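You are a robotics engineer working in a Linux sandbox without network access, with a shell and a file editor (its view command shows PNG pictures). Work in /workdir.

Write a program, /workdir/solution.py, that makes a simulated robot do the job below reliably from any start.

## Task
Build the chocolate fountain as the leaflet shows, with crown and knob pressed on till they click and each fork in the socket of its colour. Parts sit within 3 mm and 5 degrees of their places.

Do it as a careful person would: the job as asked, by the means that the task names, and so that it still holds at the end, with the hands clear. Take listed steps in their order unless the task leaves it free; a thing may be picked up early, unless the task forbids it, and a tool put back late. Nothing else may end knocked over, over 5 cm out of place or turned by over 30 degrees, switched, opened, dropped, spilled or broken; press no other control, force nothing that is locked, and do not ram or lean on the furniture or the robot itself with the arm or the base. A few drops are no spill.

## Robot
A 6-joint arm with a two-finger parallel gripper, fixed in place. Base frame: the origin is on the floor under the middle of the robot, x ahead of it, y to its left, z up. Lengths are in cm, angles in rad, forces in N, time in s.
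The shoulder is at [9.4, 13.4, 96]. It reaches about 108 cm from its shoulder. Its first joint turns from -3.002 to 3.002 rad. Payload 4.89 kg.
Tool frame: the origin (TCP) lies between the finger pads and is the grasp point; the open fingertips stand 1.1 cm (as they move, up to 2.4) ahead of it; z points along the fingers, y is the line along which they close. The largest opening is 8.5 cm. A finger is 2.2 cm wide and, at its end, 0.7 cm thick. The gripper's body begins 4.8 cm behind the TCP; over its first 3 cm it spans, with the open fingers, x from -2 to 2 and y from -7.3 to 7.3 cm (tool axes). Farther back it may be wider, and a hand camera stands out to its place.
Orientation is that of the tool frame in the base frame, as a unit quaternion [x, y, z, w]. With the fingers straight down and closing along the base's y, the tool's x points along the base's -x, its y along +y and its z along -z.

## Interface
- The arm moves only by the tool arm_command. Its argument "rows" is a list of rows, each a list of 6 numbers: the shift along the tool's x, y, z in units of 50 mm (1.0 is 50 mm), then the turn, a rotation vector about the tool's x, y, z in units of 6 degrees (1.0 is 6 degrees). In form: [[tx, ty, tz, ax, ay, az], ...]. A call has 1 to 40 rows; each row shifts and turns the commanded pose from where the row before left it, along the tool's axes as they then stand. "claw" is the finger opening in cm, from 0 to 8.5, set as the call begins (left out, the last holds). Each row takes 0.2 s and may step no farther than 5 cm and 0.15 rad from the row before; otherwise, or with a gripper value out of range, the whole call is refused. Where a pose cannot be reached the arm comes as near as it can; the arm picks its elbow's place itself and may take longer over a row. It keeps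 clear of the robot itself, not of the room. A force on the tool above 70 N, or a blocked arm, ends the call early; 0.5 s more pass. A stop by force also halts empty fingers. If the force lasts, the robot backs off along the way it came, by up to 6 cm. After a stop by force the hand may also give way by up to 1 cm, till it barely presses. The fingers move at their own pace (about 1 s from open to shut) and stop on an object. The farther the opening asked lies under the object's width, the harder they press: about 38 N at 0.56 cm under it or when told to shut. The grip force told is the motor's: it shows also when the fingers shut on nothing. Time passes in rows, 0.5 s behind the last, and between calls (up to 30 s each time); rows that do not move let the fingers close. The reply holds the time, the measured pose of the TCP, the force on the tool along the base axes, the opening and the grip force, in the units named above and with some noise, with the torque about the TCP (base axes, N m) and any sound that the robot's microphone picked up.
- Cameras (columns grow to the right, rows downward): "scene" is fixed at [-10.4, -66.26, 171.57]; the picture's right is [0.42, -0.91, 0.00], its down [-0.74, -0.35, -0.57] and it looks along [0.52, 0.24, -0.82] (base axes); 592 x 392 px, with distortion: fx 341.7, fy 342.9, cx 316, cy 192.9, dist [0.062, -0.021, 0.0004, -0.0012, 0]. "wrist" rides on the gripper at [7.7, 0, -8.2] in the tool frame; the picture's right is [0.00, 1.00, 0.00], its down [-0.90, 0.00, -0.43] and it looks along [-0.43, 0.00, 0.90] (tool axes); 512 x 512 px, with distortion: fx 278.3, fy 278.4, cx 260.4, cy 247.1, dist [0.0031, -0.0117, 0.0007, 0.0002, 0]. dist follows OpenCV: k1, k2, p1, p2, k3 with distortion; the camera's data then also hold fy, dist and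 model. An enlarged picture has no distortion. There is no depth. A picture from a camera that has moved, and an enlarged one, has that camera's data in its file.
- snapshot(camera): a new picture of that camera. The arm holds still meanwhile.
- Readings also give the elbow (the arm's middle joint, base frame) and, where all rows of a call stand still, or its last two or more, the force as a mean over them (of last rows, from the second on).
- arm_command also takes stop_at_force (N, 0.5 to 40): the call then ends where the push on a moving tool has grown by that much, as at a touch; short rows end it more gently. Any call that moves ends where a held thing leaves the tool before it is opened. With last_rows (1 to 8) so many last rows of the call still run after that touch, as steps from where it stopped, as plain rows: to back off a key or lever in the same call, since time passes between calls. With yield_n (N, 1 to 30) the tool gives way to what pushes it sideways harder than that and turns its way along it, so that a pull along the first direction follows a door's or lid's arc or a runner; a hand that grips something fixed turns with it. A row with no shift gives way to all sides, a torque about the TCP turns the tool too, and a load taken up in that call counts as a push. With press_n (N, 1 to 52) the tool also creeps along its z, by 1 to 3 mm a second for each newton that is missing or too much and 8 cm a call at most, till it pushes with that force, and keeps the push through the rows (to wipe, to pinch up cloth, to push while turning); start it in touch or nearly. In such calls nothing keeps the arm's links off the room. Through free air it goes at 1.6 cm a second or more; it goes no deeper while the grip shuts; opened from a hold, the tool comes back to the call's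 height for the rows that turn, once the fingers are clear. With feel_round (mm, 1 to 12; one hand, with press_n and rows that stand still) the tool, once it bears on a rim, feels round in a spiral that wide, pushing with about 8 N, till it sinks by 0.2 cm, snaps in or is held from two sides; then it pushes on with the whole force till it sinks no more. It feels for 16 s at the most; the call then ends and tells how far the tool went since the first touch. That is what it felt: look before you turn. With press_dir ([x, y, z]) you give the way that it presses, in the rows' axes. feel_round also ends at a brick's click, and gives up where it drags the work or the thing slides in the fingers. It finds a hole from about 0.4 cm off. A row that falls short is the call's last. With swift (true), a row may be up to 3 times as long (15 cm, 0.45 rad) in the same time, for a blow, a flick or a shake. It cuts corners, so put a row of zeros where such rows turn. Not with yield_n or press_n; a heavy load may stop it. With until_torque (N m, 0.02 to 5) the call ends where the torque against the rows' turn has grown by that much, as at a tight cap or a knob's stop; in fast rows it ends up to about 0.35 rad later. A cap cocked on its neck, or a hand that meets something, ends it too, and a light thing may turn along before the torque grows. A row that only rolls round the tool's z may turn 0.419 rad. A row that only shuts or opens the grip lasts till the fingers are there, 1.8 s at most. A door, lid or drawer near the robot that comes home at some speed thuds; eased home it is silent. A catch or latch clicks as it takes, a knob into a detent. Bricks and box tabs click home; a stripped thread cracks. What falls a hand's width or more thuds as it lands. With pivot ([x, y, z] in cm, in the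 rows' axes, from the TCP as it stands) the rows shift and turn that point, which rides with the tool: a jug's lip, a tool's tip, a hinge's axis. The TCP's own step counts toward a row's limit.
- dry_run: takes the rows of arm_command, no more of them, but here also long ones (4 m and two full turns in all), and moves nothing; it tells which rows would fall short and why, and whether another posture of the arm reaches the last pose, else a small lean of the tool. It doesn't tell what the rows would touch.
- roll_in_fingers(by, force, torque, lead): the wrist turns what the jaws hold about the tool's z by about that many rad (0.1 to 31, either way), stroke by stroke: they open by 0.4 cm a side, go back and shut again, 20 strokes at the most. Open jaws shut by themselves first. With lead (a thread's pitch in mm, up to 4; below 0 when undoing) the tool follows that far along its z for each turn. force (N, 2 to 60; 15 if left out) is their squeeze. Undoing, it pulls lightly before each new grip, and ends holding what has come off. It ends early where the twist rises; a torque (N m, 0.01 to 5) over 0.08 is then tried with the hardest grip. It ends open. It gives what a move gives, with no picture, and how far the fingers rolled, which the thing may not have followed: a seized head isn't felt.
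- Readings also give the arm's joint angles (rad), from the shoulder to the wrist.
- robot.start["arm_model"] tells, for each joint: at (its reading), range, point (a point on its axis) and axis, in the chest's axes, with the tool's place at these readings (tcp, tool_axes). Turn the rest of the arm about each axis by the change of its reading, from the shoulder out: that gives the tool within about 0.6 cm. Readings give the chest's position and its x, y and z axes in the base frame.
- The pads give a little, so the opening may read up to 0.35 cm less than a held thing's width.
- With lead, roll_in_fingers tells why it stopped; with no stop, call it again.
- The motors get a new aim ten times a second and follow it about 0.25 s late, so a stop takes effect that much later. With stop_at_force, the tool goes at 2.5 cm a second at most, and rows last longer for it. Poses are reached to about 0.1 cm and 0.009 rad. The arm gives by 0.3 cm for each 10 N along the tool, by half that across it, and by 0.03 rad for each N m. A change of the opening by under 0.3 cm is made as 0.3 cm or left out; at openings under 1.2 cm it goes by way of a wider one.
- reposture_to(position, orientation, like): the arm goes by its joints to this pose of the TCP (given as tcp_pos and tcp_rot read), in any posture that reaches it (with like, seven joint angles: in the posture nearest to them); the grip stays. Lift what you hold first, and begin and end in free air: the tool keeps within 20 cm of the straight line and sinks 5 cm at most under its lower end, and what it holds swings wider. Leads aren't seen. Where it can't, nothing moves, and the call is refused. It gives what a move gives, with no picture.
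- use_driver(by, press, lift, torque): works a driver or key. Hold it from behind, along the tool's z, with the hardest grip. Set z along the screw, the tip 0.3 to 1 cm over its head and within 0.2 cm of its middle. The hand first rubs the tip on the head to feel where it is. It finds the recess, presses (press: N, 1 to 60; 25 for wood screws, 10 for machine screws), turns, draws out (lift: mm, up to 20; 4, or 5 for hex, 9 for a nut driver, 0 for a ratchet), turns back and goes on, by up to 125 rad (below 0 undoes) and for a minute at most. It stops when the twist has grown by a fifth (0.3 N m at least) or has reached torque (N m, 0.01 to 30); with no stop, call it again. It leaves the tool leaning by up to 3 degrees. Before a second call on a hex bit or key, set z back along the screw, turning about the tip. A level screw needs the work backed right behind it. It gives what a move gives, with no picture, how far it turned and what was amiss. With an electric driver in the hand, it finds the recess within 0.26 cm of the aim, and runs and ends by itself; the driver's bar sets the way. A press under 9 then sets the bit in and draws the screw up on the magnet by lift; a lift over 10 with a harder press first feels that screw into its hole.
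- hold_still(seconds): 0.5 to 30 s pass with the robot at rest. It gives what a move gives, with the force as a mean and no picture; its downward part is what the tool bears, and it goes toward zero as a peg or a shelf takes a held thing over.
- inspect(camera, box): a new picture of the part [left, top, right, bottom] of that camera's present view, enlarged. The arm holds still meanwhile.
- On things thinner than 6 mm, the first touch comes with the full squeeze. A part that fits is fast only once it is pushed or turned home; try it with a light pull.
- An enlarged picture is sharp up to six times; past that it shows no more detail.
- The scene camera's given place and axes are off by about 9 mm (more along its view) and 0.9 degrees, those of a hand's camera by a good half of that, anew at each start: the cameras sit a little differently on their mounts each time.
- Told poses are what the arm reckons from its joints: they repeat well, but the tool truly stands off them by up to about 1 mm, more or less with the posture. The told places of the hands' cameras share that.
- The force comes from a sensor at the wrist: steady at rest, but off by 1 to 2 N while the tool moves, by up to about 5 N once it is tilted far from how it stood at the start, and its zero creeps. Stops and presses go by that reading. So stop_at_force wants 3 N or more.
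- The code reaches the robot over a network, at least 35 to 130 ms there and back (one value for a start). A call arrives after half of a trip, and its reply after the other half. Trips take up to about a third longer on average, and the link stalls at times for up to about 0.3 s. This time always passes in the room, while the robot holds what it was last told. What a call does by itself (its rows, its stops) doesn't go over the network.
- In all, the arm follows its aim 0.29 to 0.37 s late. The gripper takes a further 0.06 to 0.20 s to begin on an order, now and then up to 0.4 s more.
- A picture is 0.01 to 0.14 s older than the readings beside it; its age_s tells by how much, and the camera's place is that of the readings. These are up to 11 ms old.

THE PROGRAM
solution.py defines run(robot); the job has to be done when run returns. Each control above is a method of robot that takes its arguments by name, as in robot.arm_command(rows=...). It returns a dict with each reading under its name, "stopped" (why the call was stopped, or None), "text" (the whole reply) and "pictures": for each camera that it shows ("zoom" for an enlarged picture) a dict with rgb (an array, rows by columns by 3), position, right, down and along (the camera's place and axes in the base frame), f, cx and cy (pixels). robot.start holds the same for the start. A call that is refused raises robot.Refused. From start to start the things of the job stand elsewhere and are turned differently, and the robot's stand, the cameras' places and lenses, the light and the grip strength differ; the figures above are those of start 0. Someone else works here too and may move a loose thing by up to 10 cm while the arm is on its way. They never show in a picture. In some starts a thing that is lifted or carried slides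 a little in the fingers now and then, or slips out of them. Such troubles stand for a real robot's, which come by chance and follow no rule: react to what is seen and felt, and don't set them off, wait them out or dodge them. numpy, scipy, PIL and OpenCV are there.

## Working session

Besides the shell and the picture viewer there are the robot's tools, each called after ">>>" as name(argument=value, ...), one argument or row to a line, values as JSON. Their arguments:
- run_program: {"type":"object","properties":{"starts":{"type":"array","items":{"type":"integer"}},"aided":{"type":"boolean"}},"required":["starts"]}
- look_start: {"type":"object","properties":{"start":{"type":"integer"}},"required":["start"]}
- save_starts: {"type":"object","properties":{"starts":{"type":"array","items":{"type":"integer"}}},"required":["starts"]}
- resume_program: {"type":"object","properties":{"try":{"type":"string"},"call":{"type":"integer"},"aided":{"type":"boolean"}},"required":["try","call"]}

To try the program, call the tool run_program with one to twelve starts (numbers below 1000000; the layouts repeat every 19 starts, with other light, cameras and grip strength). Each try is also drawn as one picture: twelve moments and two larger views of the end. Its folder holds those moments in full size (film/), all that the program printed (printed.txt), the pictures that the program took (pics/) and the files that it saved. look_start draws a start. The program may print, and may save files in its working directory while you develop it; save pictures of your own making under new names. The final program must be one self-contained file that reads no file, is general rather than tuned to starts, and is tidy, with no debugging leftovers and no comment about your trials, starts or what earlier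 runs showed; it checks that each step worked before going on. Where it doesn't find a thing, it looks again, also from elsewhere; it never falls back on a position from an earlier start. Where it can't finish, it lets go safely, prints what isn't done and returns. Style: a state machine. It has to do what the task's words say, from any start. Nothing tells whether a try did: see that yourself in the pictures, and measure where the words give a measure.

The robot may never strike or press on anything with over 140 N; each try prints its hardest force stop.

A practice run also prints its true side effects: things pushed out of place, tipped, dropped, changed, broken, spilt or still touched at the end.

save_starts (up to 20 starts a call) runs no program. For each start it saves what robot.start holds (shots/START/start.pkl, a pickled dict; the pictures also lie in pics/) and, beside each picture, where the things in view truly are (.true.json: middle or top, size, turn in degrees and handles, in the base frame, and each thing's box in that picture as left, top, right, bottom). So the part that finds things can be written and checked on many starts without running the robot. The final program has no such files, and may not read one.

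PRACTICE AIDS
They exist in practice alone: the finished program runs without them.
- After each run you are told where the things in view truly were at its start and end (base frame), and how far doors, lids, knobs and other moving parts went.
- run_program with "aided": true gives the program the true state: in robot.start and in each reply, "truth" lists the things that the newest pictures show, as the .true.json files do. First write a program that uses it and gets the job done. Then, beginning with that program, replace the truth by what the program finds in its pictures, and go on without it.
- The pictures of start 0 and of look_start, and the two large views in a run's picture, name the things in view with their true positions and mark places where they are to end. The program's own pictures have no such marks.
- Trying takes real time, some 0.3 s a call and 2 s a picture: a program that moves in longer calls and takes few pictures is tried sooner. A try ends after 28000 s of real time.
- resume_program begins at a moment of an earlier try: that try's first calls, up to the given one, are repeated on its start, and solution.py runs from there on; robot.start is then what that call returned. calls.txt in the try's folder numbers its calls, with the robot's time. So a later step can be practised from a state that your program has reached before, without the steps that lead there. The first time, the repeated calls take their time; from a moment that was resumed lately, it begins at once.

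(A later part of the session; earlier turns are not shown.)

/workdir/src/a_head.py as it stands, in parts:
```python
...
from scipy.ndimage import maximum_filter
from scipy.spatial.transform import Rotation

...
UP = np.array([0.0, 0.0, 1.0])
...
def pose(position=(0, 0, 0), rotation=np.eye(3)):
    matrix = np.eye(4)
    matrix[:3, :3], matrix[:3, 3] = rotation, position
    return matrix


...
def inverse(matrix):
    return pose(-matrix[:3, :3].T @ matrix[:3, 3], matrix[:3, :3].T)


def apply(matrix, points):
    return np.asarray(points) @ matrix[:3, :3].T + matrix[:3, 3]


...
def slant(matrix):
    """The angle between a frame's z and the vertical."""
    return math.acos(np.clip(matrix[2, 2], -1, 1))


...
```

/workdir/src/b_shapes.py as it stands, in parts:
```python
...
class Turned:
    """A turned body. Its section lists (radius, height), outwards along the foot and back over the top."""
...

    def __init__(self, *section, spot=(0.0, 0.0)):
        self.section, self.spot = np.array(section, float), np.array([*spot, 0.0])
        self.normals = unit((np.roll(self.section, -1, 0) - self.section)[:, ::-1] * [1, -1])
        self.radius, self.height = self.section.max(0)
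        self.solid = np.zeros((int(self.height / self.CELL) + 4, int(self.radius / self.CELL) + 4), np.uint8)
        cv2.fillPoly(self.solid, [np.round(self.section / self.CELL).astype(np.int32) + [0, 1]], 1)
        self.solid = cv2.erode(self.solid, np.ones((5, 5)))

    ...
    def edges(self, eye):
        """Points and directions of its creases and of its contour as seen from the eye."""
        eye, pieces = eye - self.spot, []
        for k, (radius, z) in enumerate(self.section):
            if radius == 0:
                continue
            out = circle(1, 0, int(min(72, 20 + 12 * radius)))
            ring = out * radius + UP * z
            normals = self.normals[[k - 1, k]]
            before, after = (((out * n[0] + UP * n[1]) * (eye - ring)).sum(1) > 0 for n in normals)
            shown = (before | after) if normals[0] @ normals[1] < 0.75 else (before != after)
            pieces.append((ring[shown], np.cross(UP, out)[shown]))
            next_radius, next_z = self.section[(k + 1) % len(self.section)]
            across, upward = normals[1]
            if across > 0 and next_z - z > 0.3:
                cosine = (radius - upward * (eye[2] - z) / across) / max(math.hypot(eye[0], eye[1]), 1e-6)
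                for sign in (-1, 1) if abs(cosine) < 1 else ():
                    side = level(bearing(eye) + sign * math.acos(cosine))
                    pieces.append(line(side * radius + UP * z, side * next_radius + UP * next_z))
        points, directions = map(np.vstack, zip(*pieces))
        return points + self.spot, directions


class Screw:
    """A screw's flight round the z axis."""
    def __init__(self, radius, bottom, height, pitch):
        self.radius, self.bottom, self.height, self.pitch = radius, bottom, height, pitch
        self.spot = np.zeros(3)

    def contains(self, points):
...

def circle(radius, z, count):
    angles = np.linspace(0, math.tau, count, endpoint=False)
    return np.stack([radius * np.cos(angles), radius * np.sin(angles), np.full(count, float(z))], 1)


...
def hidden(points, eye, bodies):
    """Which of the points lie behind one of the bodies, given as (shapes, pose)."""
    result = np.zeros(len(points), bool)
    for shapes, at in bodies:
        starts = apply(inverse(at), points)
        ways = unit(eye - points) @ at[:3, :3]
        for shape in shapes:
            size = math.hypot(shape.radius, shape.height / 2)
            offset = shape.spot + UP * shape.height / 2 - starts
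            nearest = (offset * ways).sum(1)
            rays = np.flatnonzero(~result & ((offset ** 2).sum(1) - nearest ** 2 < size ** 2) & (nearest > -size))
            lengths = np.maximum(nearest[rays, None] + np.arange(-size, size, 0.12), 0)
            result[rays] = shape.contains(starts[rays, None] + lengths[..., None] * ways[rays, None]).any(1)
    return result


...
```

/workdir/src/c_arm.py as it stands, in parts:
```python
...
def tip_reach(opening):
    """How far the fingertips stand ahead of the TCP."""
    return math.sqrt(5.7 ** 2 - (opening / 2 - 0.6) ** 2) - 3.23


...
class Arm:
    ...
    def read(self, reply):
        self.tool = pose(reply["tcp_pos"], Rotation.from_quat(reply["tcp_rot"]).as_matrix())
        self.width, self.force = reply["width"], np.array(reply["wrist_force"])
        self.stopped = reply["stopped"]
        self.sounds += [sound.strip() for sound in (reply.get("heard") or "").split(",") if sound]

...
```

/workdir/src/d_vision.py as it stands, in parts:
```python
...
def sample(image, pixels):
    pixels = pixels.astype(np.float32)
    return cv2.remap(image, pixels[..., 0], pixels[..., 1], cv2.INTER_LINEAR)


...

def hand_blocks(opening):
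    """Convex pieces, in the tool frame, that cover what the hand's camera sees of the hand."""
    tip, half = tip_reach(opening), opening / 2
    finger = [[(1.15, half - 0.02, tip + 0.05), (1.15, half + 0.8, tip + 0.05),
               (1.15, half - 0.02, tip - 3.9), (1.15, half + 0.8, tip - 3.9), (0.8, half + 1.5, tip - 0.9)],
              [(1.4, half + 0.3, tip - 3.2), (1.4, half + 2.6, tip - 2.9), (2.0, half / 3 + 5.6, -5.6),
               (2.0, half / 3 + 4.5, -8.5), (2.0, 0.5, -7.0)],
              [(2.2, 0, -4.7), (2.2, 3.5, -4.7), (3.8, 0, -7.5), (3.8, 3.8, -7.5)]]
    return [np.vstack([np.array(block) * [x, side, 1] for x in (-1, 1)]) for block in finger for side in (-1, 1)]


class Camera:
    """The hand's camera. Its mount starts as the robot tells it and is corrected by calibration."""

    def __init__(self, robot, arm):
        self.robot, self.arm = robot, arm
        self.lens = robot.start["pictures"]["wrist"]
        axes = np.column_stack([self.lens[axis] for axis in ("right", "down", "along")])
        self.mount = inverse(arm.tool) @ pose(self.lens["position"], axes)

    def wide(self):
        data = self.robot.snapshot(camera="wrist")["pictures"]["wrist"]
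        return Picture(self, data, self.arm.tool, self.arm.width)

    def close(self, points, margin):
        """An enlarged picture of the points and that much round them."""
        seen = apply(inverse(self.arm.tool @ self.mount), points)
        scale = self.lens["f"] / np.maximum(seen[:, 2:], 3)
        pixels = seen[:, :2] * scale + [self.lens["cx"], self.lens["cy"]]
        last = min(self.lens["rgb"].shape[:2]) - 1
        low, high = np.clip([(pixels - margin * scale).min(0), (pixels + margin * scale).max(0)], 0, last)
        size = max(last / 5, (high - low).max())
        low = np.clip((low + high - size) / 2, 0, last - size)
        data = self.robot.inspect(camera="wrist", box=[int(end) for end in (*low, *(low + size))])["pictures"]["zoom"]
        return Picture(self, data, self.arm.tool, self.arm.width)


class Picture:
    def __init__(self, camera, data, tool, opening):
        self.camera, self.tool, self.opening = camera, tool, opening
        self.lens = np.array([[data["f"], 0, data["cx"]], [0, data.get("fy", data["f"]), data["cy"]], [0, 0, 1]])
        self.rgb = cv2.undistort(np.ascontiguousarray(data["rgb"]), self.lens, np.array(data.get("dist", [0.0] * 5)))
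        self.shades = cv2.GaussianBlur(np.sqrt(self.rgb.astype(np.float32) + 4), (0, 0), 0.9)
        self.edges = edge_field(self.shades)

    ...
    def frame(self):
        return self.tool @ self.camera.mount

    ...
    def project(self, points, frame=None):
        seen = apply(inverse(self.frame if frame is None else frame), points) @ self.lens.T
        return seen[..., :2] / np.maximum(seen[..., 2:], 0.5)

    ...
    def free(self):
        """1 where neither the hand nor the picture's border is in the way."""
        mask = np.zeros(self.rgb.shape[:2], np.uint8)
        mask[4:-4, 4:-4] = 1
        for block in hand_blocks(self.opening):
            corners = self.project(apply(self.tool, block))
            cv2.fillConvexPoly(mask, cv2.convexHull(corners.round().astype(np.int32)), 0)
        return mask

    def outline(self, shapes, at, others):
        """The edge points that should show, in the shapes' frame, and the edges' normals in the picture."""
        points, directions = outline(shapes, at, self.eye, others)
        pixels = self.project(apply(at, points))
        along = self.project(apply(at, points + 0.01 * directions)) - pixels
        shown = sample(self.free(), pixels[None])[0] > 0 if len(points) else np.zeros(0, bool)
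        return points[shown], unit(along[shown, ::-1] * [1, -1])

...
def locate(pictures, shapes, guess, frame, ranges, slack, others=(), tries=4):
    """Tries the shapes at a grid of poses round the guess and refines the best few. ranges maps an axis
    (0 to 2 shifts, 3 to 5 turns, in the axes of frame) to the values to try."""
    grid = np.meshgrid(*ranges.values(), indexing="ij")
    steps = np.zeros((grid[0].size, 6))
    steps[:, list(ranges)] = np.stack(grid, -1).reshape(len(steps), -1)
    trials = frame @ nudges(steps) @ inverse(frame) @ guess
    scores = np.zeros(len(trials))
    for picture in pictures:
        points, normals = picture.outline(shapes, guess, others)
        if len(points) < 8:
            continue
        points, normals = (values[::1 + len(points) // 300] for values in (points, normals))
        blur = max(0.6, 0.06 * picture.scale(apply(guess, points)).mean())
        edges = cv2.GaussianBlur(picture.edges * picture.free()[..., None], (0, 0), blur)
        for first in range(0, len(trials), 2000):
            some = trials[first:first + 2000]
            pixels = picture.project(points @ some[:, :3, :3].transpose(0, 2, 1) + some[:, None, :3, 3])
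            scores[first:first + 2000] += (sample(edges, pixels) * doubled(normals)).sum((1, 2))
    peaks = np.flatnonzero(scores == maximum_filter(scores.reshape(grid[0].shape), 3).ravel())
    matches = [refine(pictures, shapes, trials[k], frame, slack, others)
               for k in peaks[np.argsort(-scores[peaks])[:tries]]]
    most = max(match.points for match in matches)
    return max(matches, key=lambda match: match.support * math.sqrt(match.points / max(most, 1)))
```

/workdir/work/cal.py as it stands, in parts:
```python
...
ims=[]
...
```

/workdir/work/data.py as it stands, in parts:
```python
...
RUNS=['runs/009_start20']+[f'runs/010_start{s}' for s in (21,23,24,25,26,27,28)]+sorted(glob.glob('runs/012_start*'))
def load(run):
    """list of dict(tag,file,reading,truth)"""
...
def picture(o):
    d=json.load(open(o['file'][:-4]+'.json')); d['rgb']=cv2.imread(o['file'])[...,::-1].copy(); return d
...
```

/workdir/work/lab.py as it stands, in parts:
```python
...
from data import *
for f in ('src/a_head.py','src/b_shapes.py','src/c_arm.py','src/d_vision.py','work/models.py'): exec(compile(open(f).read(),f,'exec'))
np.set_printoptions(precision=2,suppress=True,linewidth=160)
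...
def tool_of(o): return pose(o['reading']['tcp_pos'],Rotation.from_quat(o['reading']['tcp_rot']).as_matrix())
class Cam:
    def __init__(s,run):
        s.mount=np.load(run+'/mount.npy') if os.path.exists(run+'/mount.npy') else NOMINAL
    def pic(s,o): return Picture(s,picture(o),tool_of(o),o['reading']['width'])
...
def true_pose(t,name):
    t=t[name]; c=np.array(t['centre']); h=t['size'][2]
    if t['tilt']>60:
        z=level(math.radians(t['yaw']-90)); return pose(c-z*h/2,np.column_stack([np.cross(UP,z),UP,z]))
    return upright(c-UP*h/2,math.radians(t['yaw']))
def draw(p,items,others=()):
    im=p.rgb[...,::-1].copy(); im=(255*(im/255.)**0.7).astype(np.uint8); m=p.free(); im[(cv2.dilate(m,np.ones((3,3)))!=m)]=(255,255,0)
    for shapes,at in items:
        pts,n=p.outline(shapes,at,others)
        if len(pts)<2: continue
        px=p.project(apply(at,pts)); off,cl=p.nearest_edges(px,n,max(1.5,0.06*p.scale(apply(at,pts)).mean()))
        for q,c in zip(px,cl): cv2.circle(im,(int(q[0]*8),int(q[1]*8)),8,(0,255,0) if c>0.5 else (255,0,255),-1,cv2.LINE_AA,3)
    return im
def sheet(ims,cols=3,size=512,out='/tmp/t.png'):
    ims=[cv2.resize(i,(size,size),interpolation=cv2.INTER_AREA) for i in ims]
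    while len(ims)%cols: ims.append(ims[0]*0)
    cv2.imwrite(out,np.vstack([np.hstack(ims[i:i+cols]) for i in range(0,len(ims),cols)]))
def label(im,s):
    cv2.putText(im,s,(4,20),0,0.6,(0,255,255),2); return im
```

```bash
cd /workdir && python3 - <<'E'
s=open('src/b_shapes.py').read()
s=s.replace("def __init__(self, *section, spot=(0.0, 0.0)):\n        self.section, self.spot = np.array(section, float), np.array([*spot, 0.0])","def __init__(self, *section, spot=(0.0, 0.0), rings=True):\n        self.section, self.spot, self.rings = np.array(section, float), np.array([*spot, 0.0]), rings")
s=s.replace("            pieces.append((ring[shown], np.cross(UP, out)[shown]))","            pieces.append((ring[shown & self.rings], np.cross(UP, out)[shown & self.rings]))")
open('src/b_shapes.py','w').write(s)
E
cat > work/models.py <<'E'
SOCKETS = {"blue": (6.4, 8.8), "green": (10.0, 5.2), "yellow": (10.0, -5.2), "red": (6.4, -8.8)}
PIN = (10.6, 0.0)
def tier(rim,bore):
    return [Turned((bore,1.26),(rim-0.5,0),(rim,0),(rim,0.27),(bore+0.41,1.5),(bore+0.41,2.5),(bore,2.5))]
SHAPES={
'fountain base':[Turned((0,2.05),(6.95,2.05),(6.95,3.95),(6.8,4.25),(6.5,4.4),(5.8,4.4),(5.8,4.45),(0,4.45)),Turned((0,4.47),(1.26,4.47),(1.26,6.77),(1.06,7.0),(0.57,7.0),(0.42,6.8),(0.42,5.2),(0,5.2))]+[Turned((0.45,2),(0.93,2),(0.93,6.0),(0.61,6.0),(0.45,5.85),spot=s) for s in SOCKETS.values()],
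'speed knob':[Turned((0,0),(1.19,0),(1.19,1.58),(1.13,1.72),(1.0,1.78),(0,1.8))],
'fountain basin':[Turned((1.32,0),(6.1,0),(7.95,1.65),(8.0,3.37),(7.65,3.37),(7.6,1.68),(6.0,0.28),(1.32,0.28))],
'auger':[Turned((0,0),(0.37,0),(0.37,1.8),(0.9,1.8),(0.9,2.05),(0.44,2.05),(0.44,12.6),(0.38,12.73),(0.27,12.8),(0,12.8)),Screw(1.11,2.3,12.55,1.63)],
'fountain column':[Turned((1.32,0),(2.38,0),(2.38,4.55),(2.13,4.8),(2.13,7.8),(1.88,8.03),(1.88,10.89),(1.62,11.1),(1.62,14.15),(1.32,14.15))],
'large tier':tier(5.86,2.19),'medium tier':tier(4.77,1.94),'small tier':tier(3.73,1.69),
'fountain crown':[Turned((1.7,0),(2.05,0),(2.05,0.7),(2.6,1.35),(2.6,2.2),(2.3,2.2),(2.15,1.55),(1.34,1.1),(1.34,0.75),(1.7,0.75))],
}
for c in SOCKETS: SHAPES[c+' dipping fork']=[Turned((0,3.55),(0.65,3.55),(0.65,10.2),(0.58,10.43),(0.42,10.57),(0.2,10.6),(0,10.6)),Turned((0,0),(0.36,0),(0.36,2.1),(0.13,2.2),(0.13,3.55),(0,3.55),rings=False)]
E
python3 work/cal.py >/dev/null; python3 work/prof.py auger 'fountain crown' | grep -E "screw|2\.15|2\.6, 1|2\.05|12"
cat > work/held.py <<'E'
exec(open('work/lab.py').read())
tag=sys.argv[1]; names=sys.argv[2:]; ims=[]
GR={'speed knob':1.1,'fountain basin':2.7,'auger':11,'fountain column':12.8,'fountain crown':1.7}
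for r in RUNS:
    D=load(r); cam=Cam(r); L=pickle.load(open(r+'/log.pkl','rb'))
    for name in names:
        O=[o for o in D if o['tag']==tag+' '+name]
        if not O: continue
        o=O[-1]; near=[q for q in D if q['tag']=='near '+name][-1]; g=[l for l in L if l['n']>near['n'] and l['args'].get('claw')==0][0]
        S=SHAPES[name]; T=true_pose(near['truth'],name); pn=cam.pic(near); a=np.arange(-0.4,0.41,0.1)
        if 'fork' in name: m0=locate([pn],S,T,pose(apply(T,[0,0,7]),T[:3,:3]),{0:a,2:a},[.5,0,.5,0,.1,0],tries=1)
        elif name=='auger': m0=locate([pn],S,T,T,{0:a,1:a,5:np.arange(0,6.28,0.3)},[.5,.5,0,0,0,1],tries=2)
        else: m0=locate([pn],S,T,T,{0:a,1:a},[.5,.5,0,0,0,0],tries=1)
        h=S[0].height; off=apply(m0.at,UP*h/2)-near['truth'][name]['centre']
        G=tool_of(dict(reading=g)); held=inverse(G)@m0.at
        p=cam.pic(o); t0=time.time(); zc=GR.get(name,7.05 if 'fork' in name else 2.1)
        if 'basin' in name:
            c=apply(held,UP*zc)*[0,0,1]; fr=p.tool@pose(c)
            m=locate([p],S,p.tool@held,fr,{0:np.arange(-.3,.31,.15),2:np.arange(-.15,.9,.15),3:np.arange(-.2,.2,.02),4:np.arange(-.1,.11,.025)},[.3,.1,.5,.1,.1,.03])
        else:
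            held[1,3]-=apply(held,UP*zc)[1]; fr=p.tool@pose(apply(held,UP*zc))
            m=locate([p],S,p.tool@held,fr,{0:np.arange(-.5,.51,.1),2:np.arange(-.5,3 if h>11 else 1,.1),4:np.arange(-.16,.17,.02 if h>5 else .04)},[.3,.05,.5,.02,.1,.02 if name!='auger' else .1])
        d=(apply(m.at,UP*h/2)-o['truth'][name]['centre']-off)@p.tool[:3,:3]
        ims.append((name,d,m.support,m.points,r,p,S,m.at,math.degrees(slant(m.at))-o['truth'][name]['tilt'],time.time()-t0))
out=[]
for name in names:
    X=[x for x in ims if x[0]==name]; d=np.array([x[1] for x in X]); s=np.array([x[2] for x in X]); tl=np.array([x[8] for x in X])
    print(name,len(X),'mean',d.mean(0),'sd',d.std(0),'max',np.abs(d).max(0),'support',np.sort(s)[[0,1,len(s)//2,-1]],'pts',min(x[3] for x in X),'tilt',np.sort(tl)[[0,len(s)//2,-2,-1]].round(1),round(X[0][9],1))
    x=X[np.linalg.norm(d,axis=1).argmax()]; out.append(label(draw(x[5],[(x[6],x[7])]),x[4][-7:]))
sheet(out,3,480)
E
python3 work/held.py held 'speed knob' 'fountain basin' auger 'fountain column' 'large tier' 'small tier' 'fountain crown' 'red dipping fork' 'blue dipping fork'
```

```text
   (0, (0.9, 2.05)) 489 d [ 0.   -0.03] inl 0.94
   (0, (0.44, 12.6)) 315 d [-0.    0.12] inl 0.67
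   (0, (0.38, 12.73)) 194 d [ 0.09 -0.05] inl 0.71
   (0, ('limb', 0.44, 2.05)) 321 d [0. 0.] inl 0.9
   (1, 'screw') 4871 d [0.01 0.02] inl 0.81
   (0, (1.7, 0.0)) 512 d [-0.01  0.08] inl 0.89
   (0, (2.6, 1.35)) 780 d [-0.01 -0.05] inl 0.95
   (0, (2.15, 1.55)) 1540 d [ 0.04 -0.12] inl 0.79
   (0, ('limb', 2.6, 1.35)) 400 d [-0.01 -0.  ] inl 0.96
   (0, (2.05, 0.0)) 231 d [0.03 0.04] inl 0.74
   (0, (2.05, 0.7)) 16 d [-0.01 -0.08] inl 0.31
   (0, ('limb', 2.05, 0.0)) 6 d [0.03 0.  ] inl 0.33
speed knob 20 mean [-0.07 -0.01  0.06] sd [0.12 0.07 0.15] max [0.26 0.2  0.44] support [0.5  0.66 0.93 1.  ] pts 43 tilt [ 0.2  5.3 11.4 11.6] 0.1
fountain basin 19 mean [-0.01 -0.04  0.06] sd [0.07 0.08 0.04] max [0.17 0.21 0.15] support [0.82 0.82 0.86 0.92] pts 123 tilt [-0.7  0.   0.3  0.4] 0.2
auger 20 mean [ 0.02  0.01 -0.08] sd [0.1  0.04 0.19] max [0.27 0.1  0.4 ] support [0.54 0.62 0.83 0.88] pts 153 tilt [-0.4  0.5  1.1  5.2] 0.3
fountain column 20 mean [-0.05  0.02  0.1 ] sd [0.07 0.05 0.15] max [0.21 0.11 0.53] support [0.64 0.67 0.89 0.93] pts 305 tilt [-0.8  0.6  1.4  1.6] 0.3
large tier 20 mean [ 0.05  0.03 -0.03] sd [0.1  0.04 0.07] max [0.2  0.09 0.19] support [0.7  0.75 0.8  0.85] pts 196 tilt [0.1 0.9 1.5 1.6] 0.2
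small tier 20 mean [ 0.06 -0.06 -0.08] sd [0.08 0.07 0.05] max [0.21 0.16 0.22] support [0.76 0.8  0.89 0.93] pts 166 tilt [0.  1.1 1.4 1.5] 0.2
fountain crown 20 mean [-0.04 -0.03  0.01] sd [0.08 0.05 0.04] max [0.16 0.14 0.09] support [0.74 0.76 0.92 0.94] pts 163 tilt [0.  0.3 0.5 0.7] 0.1
red dipping fork 18 mean [-0.23 -0.03  0.21] sd [0.21 0.12 0.38] max [0.61 0.23 0.71] support [0.57 0.58 0.82 0.93] pts 47 tilt [-0.8  2.5  7.5  9.6] 0.1
blue dipping fork 19 mean [-0.17 -0.01  0.12] sd [0.27 0.1  0.36] max [0.75 0.24 1.05] support [0.66 0.66 0.82 0.91] pts 44 tilt [-0.7  1.3  9.1  9.2] 0.1
```

View /tmp/t.png

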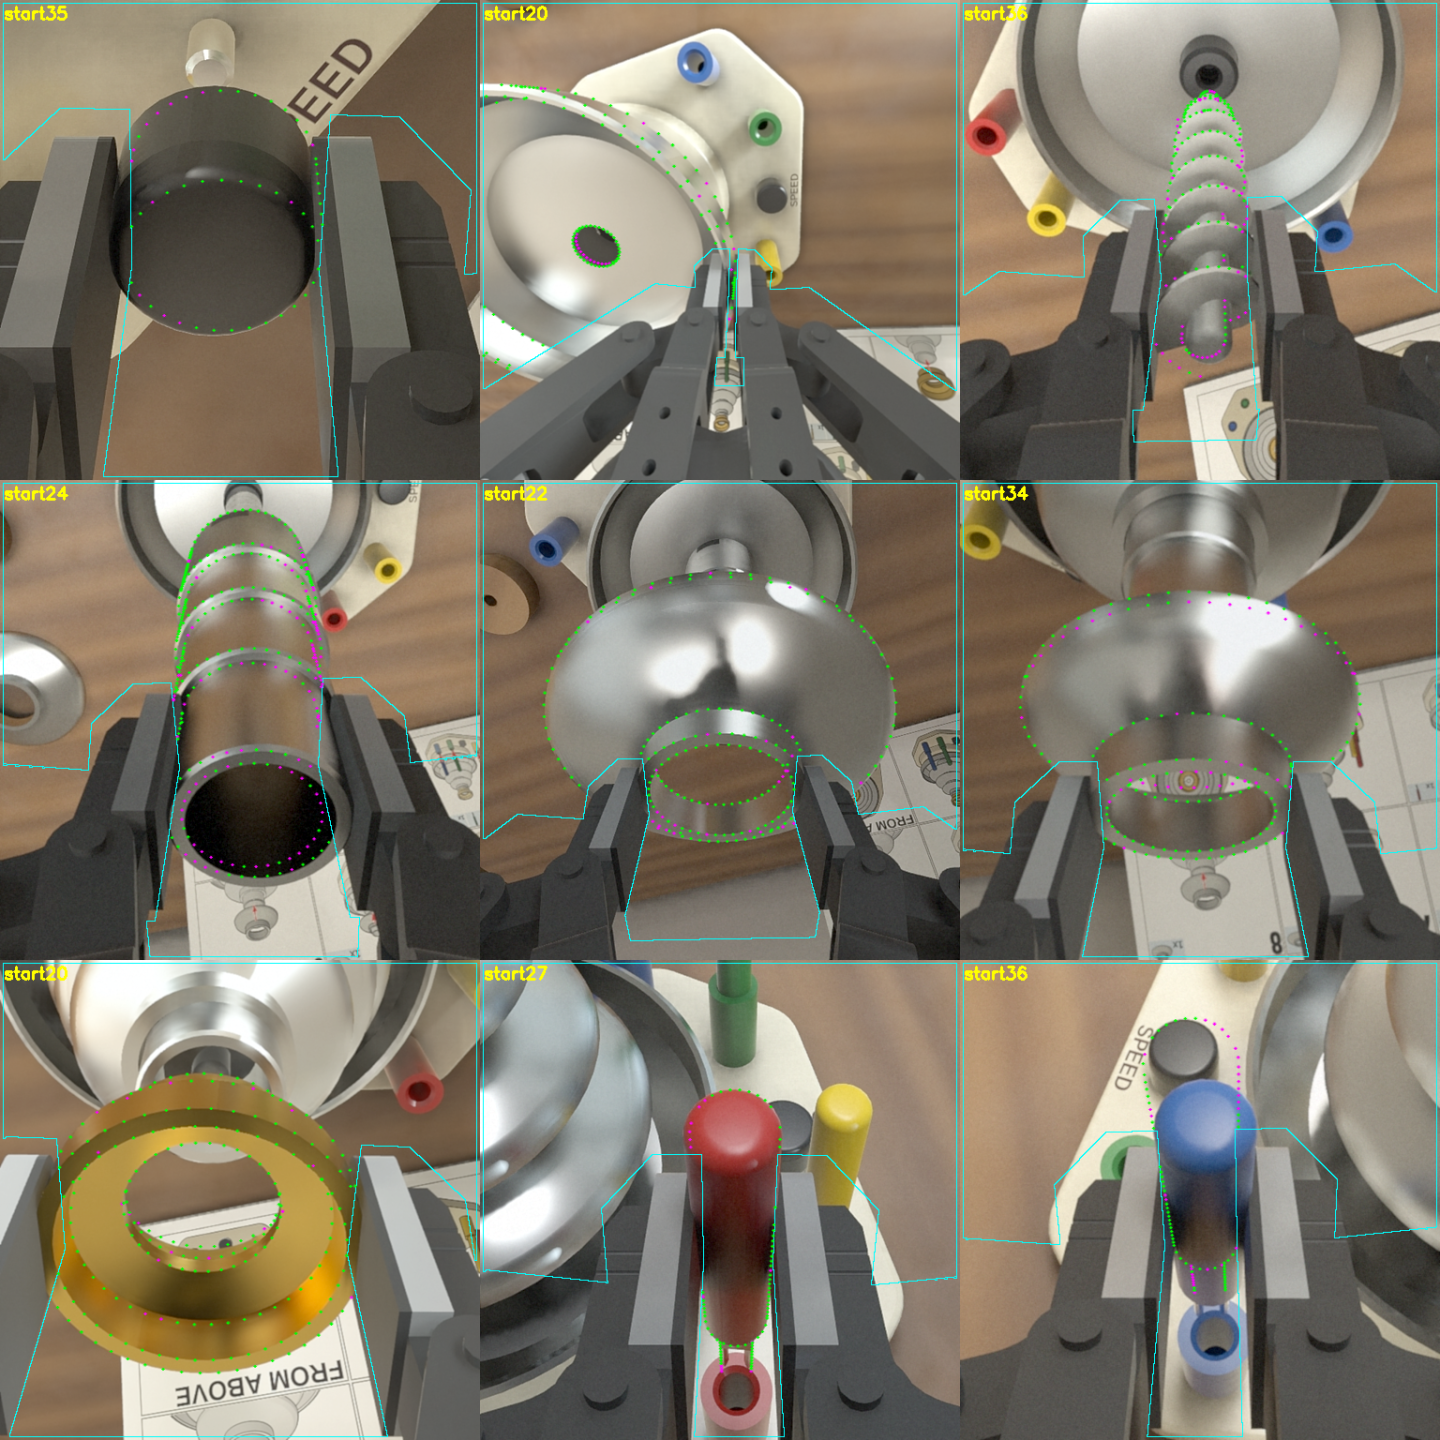

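```bash
cd /workdir && python3 - <<'E'
s=open('src/b_shapes.py').read()
s=s.replace("        self.radius, self.height = self.section.max(0)\n","        self.radius, self.height = self.section.max(0)\n        self.middle, self.size = self.spot + UP * self.height / 2, math.hypot(self.radius, self.height / 2)\n")
s=s.replace("        self.spot = np.zeros(3)\n","        self.middle, self.size = UP * height / 2, math.hypot(radius, height / 2)\n")
s=s.replace('''def circle(''','''class Block:
    """A convex body with these corners."""

    def __init__(self, corners):
        self.corners, self.faces = corners, ConvexHull(corners).equations
        self.middle = corners.mean(0)
        self.size = np.linalg.norm(corners - self.middle, axis=1).max()

    def contains(self, points):
        return (points @ self.faces[:, :3].T + self.faces[:, 3] < 0).all(-1)


def circle(''')
s=s.replace('''            size = math.hypot(shape.radius, shape.height / 2)
            offset = shape.spot + UP * shape.height / 2 - starts
''','''            size, offset = shape.size, shape.middle - starts
''')
open('src/b_shapes.py','w').write(s)
s=open('src/a_head.py').read()
s=s.replace("from scipy.spatial.transform","from scipy.spatial import ConvexHull\nfrom scipy.spatial.transform")
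open('src/a_head.py','w').write(s)
s=open('src/d_vision.py').read()
a=s.index('def hand_blocks'); b=s.index('class Camera')
s=s[:a]+'''def hand_blocks(opening):
    """What the hand's camera sees of the hand, in the tool frame."""
    tip, half = tip_reach(opening), opening / 2
    pad = [(1.15, half + out, tip - back) for out in (0.1, 0.8) for back in (0, 3.9)] + [(0.8, half + 1.5, tip - 0.9)]
    links = [(1.4, half + 0.3, tip - 3.2), (1.4, half + 2.6, tip - 2.9), (2.0, half / 3 + 5.6, -5.6),
             (2.0, half / 3 + 4.5, -8.5), (2.0, 1.2, -7.0)]
    palm = [(2.2, 0, -4.9), (2.2, 3.5, -4.9), (3.8, 0, -7.5), (3.8, 3.8, -7.5)]
    return [Block(np.vstack([np.array(corners) * [x, side, 1] for x in (-1, 1)]))
            for corners in (pad, links, palm) for side in (-1, 1)]


'''+s[b:]
s=s.replace("self.camera, self.tool, self.opening = camera, tool, opening","self.camera, self.tool, self.hand = camera, tool, hand_blocks(opening)")
s=s.replace('''        for block in hand_blocks(self.opening):
            corners = self.project(apply(self.tool, block))''','''        for block in self.hand:
            corners = self.project(apply(self.tool, block.corners))''')
s=s.replace("outline(shapes, at, self.eye, others)","outline(shapes, at, self.eye, [(self.hand, self.tool), *others])")
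s=s.replace("        shown = sample(self.free(), pixels[None])[0] > 0 if len(points) else np.zeros(0, bool)\n","        shown = ((pixels > 4) & (pixels < np.array(self.rgb.shape[1::-1]) - 5)).all(1)\n")
s=s.replace("picture.edges * picture.free()[..., None]","picture.edges")
open('src/d_vision.py','w').write(s)
s=open('work/held.py').read()
a=s.index("            m=locate([p],S,p.tool@held,fr,{0:np.arange(-.5"); b=s.index("        d=(apply")
s=s[:a]+"""            a=np.arange(-.24,.25,.08); m=locate([p],S,p.tool@held,fr,{0:a,1:a[1:-1],2:a},[.2,.15,.1,.01,.02,.02 if name!='auger' else .1],tries=2)
"""+s[b:]
open('work/held.py','w').write(s)
E
sed -i 's/(2.15,1.55)/(2.19,1.43)/; s/(2.6,1.35)/(2.6,1.3)/; s/(0.44,12.6),(0.38,12.73),(0.27,12.8)/(0.44,12.65),(0.4,12.75),(0.3,12.8)/' work/models.py
python3 work/held.py held 'speed knob' 'fountain basin' auger 'fountain column' 'large tier' 'small tier' 'fountain crown' 'red dipping fork' 'blue dipping fork'
```

```text
speed knob 20 mean [-0.04  0.01  0.04] sd [0.09 0.07 0.06] max [0.25 0.16 0.17] support [0.87 0.87 0.92 0.99] pts 54 tilt [0.1 0.2 0.4 0.4] 0.0
fountain basin 19 mean [-0.01 -0.04  0.06] sd [0.07 0.08 0.04] max [0.17 0.2  0.15] support [0.8  0.8  0.85 0.89] pts 132 tilt [-0.7  0.   0.3  0.4] 0.2
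auger 20 mean [ 0.01  0.02 -0.  ] sd [0.08 0.04 0.08] max [0.2  0.12 0.23] support [0.72 0.73 0.77 0.8 ] pts 196 tilt [-0.6  0.3  0.8  0.9] 0.1
fountain column 20 mean [-0.08  0.02 -0.08] sd [0.24 0.05 0.58] max [1.11 0.12 2.59] support [0.48 0.8  0.89 0.92] pts 348 tilt [-7.   0.5  0.8  0.9] 0.1
large tier 20 mean [ 0.06  0.03 -0.05] sd [0.09 0.04 0.06] max [0.2  0.1  0.16] support [0.67 0.71 0.78 0.85] pts 222 tilt [0.1 0.6 1.2 1.3] 0.0
small tier 20 mean [ 0.03 -0.05 -0.05] sd [0.08 0.07 0.06] max [0.18 0.16 0.21] support [0.73 0.77 0.85 0.89] pts 183 tilt [-0.2  0.5  0.9  1. ] 0.0
fountain crown 20 mean [-0.04 -0.03  0.02] sd [0.07 0.06 0.04] max [0.15 0.15 0.09] support [0.8  0.87 0.94 0.97] pts 216 tilt [0.1 0.3 0.4 1. ] 0.0
red dipping fork 18 mean [-0.05  0.    0.09] sd [0.09 0.11 0.12] max [0.22 0.27 0.26] support [0.81 0.88 0.9  0.93] pts 89 tilt [0.1 0.5 1.5 1.8] 0.0
blue dipping fork 19 mean [-0.06  0.01  0.09] sd [0.09 0.11 0.12] max [0.23 0.32 0.34] support [0.81 0.83 0.89 0.93] pts 93 tilt [-0.8  0.5  1.3  1.5] 0.1
```

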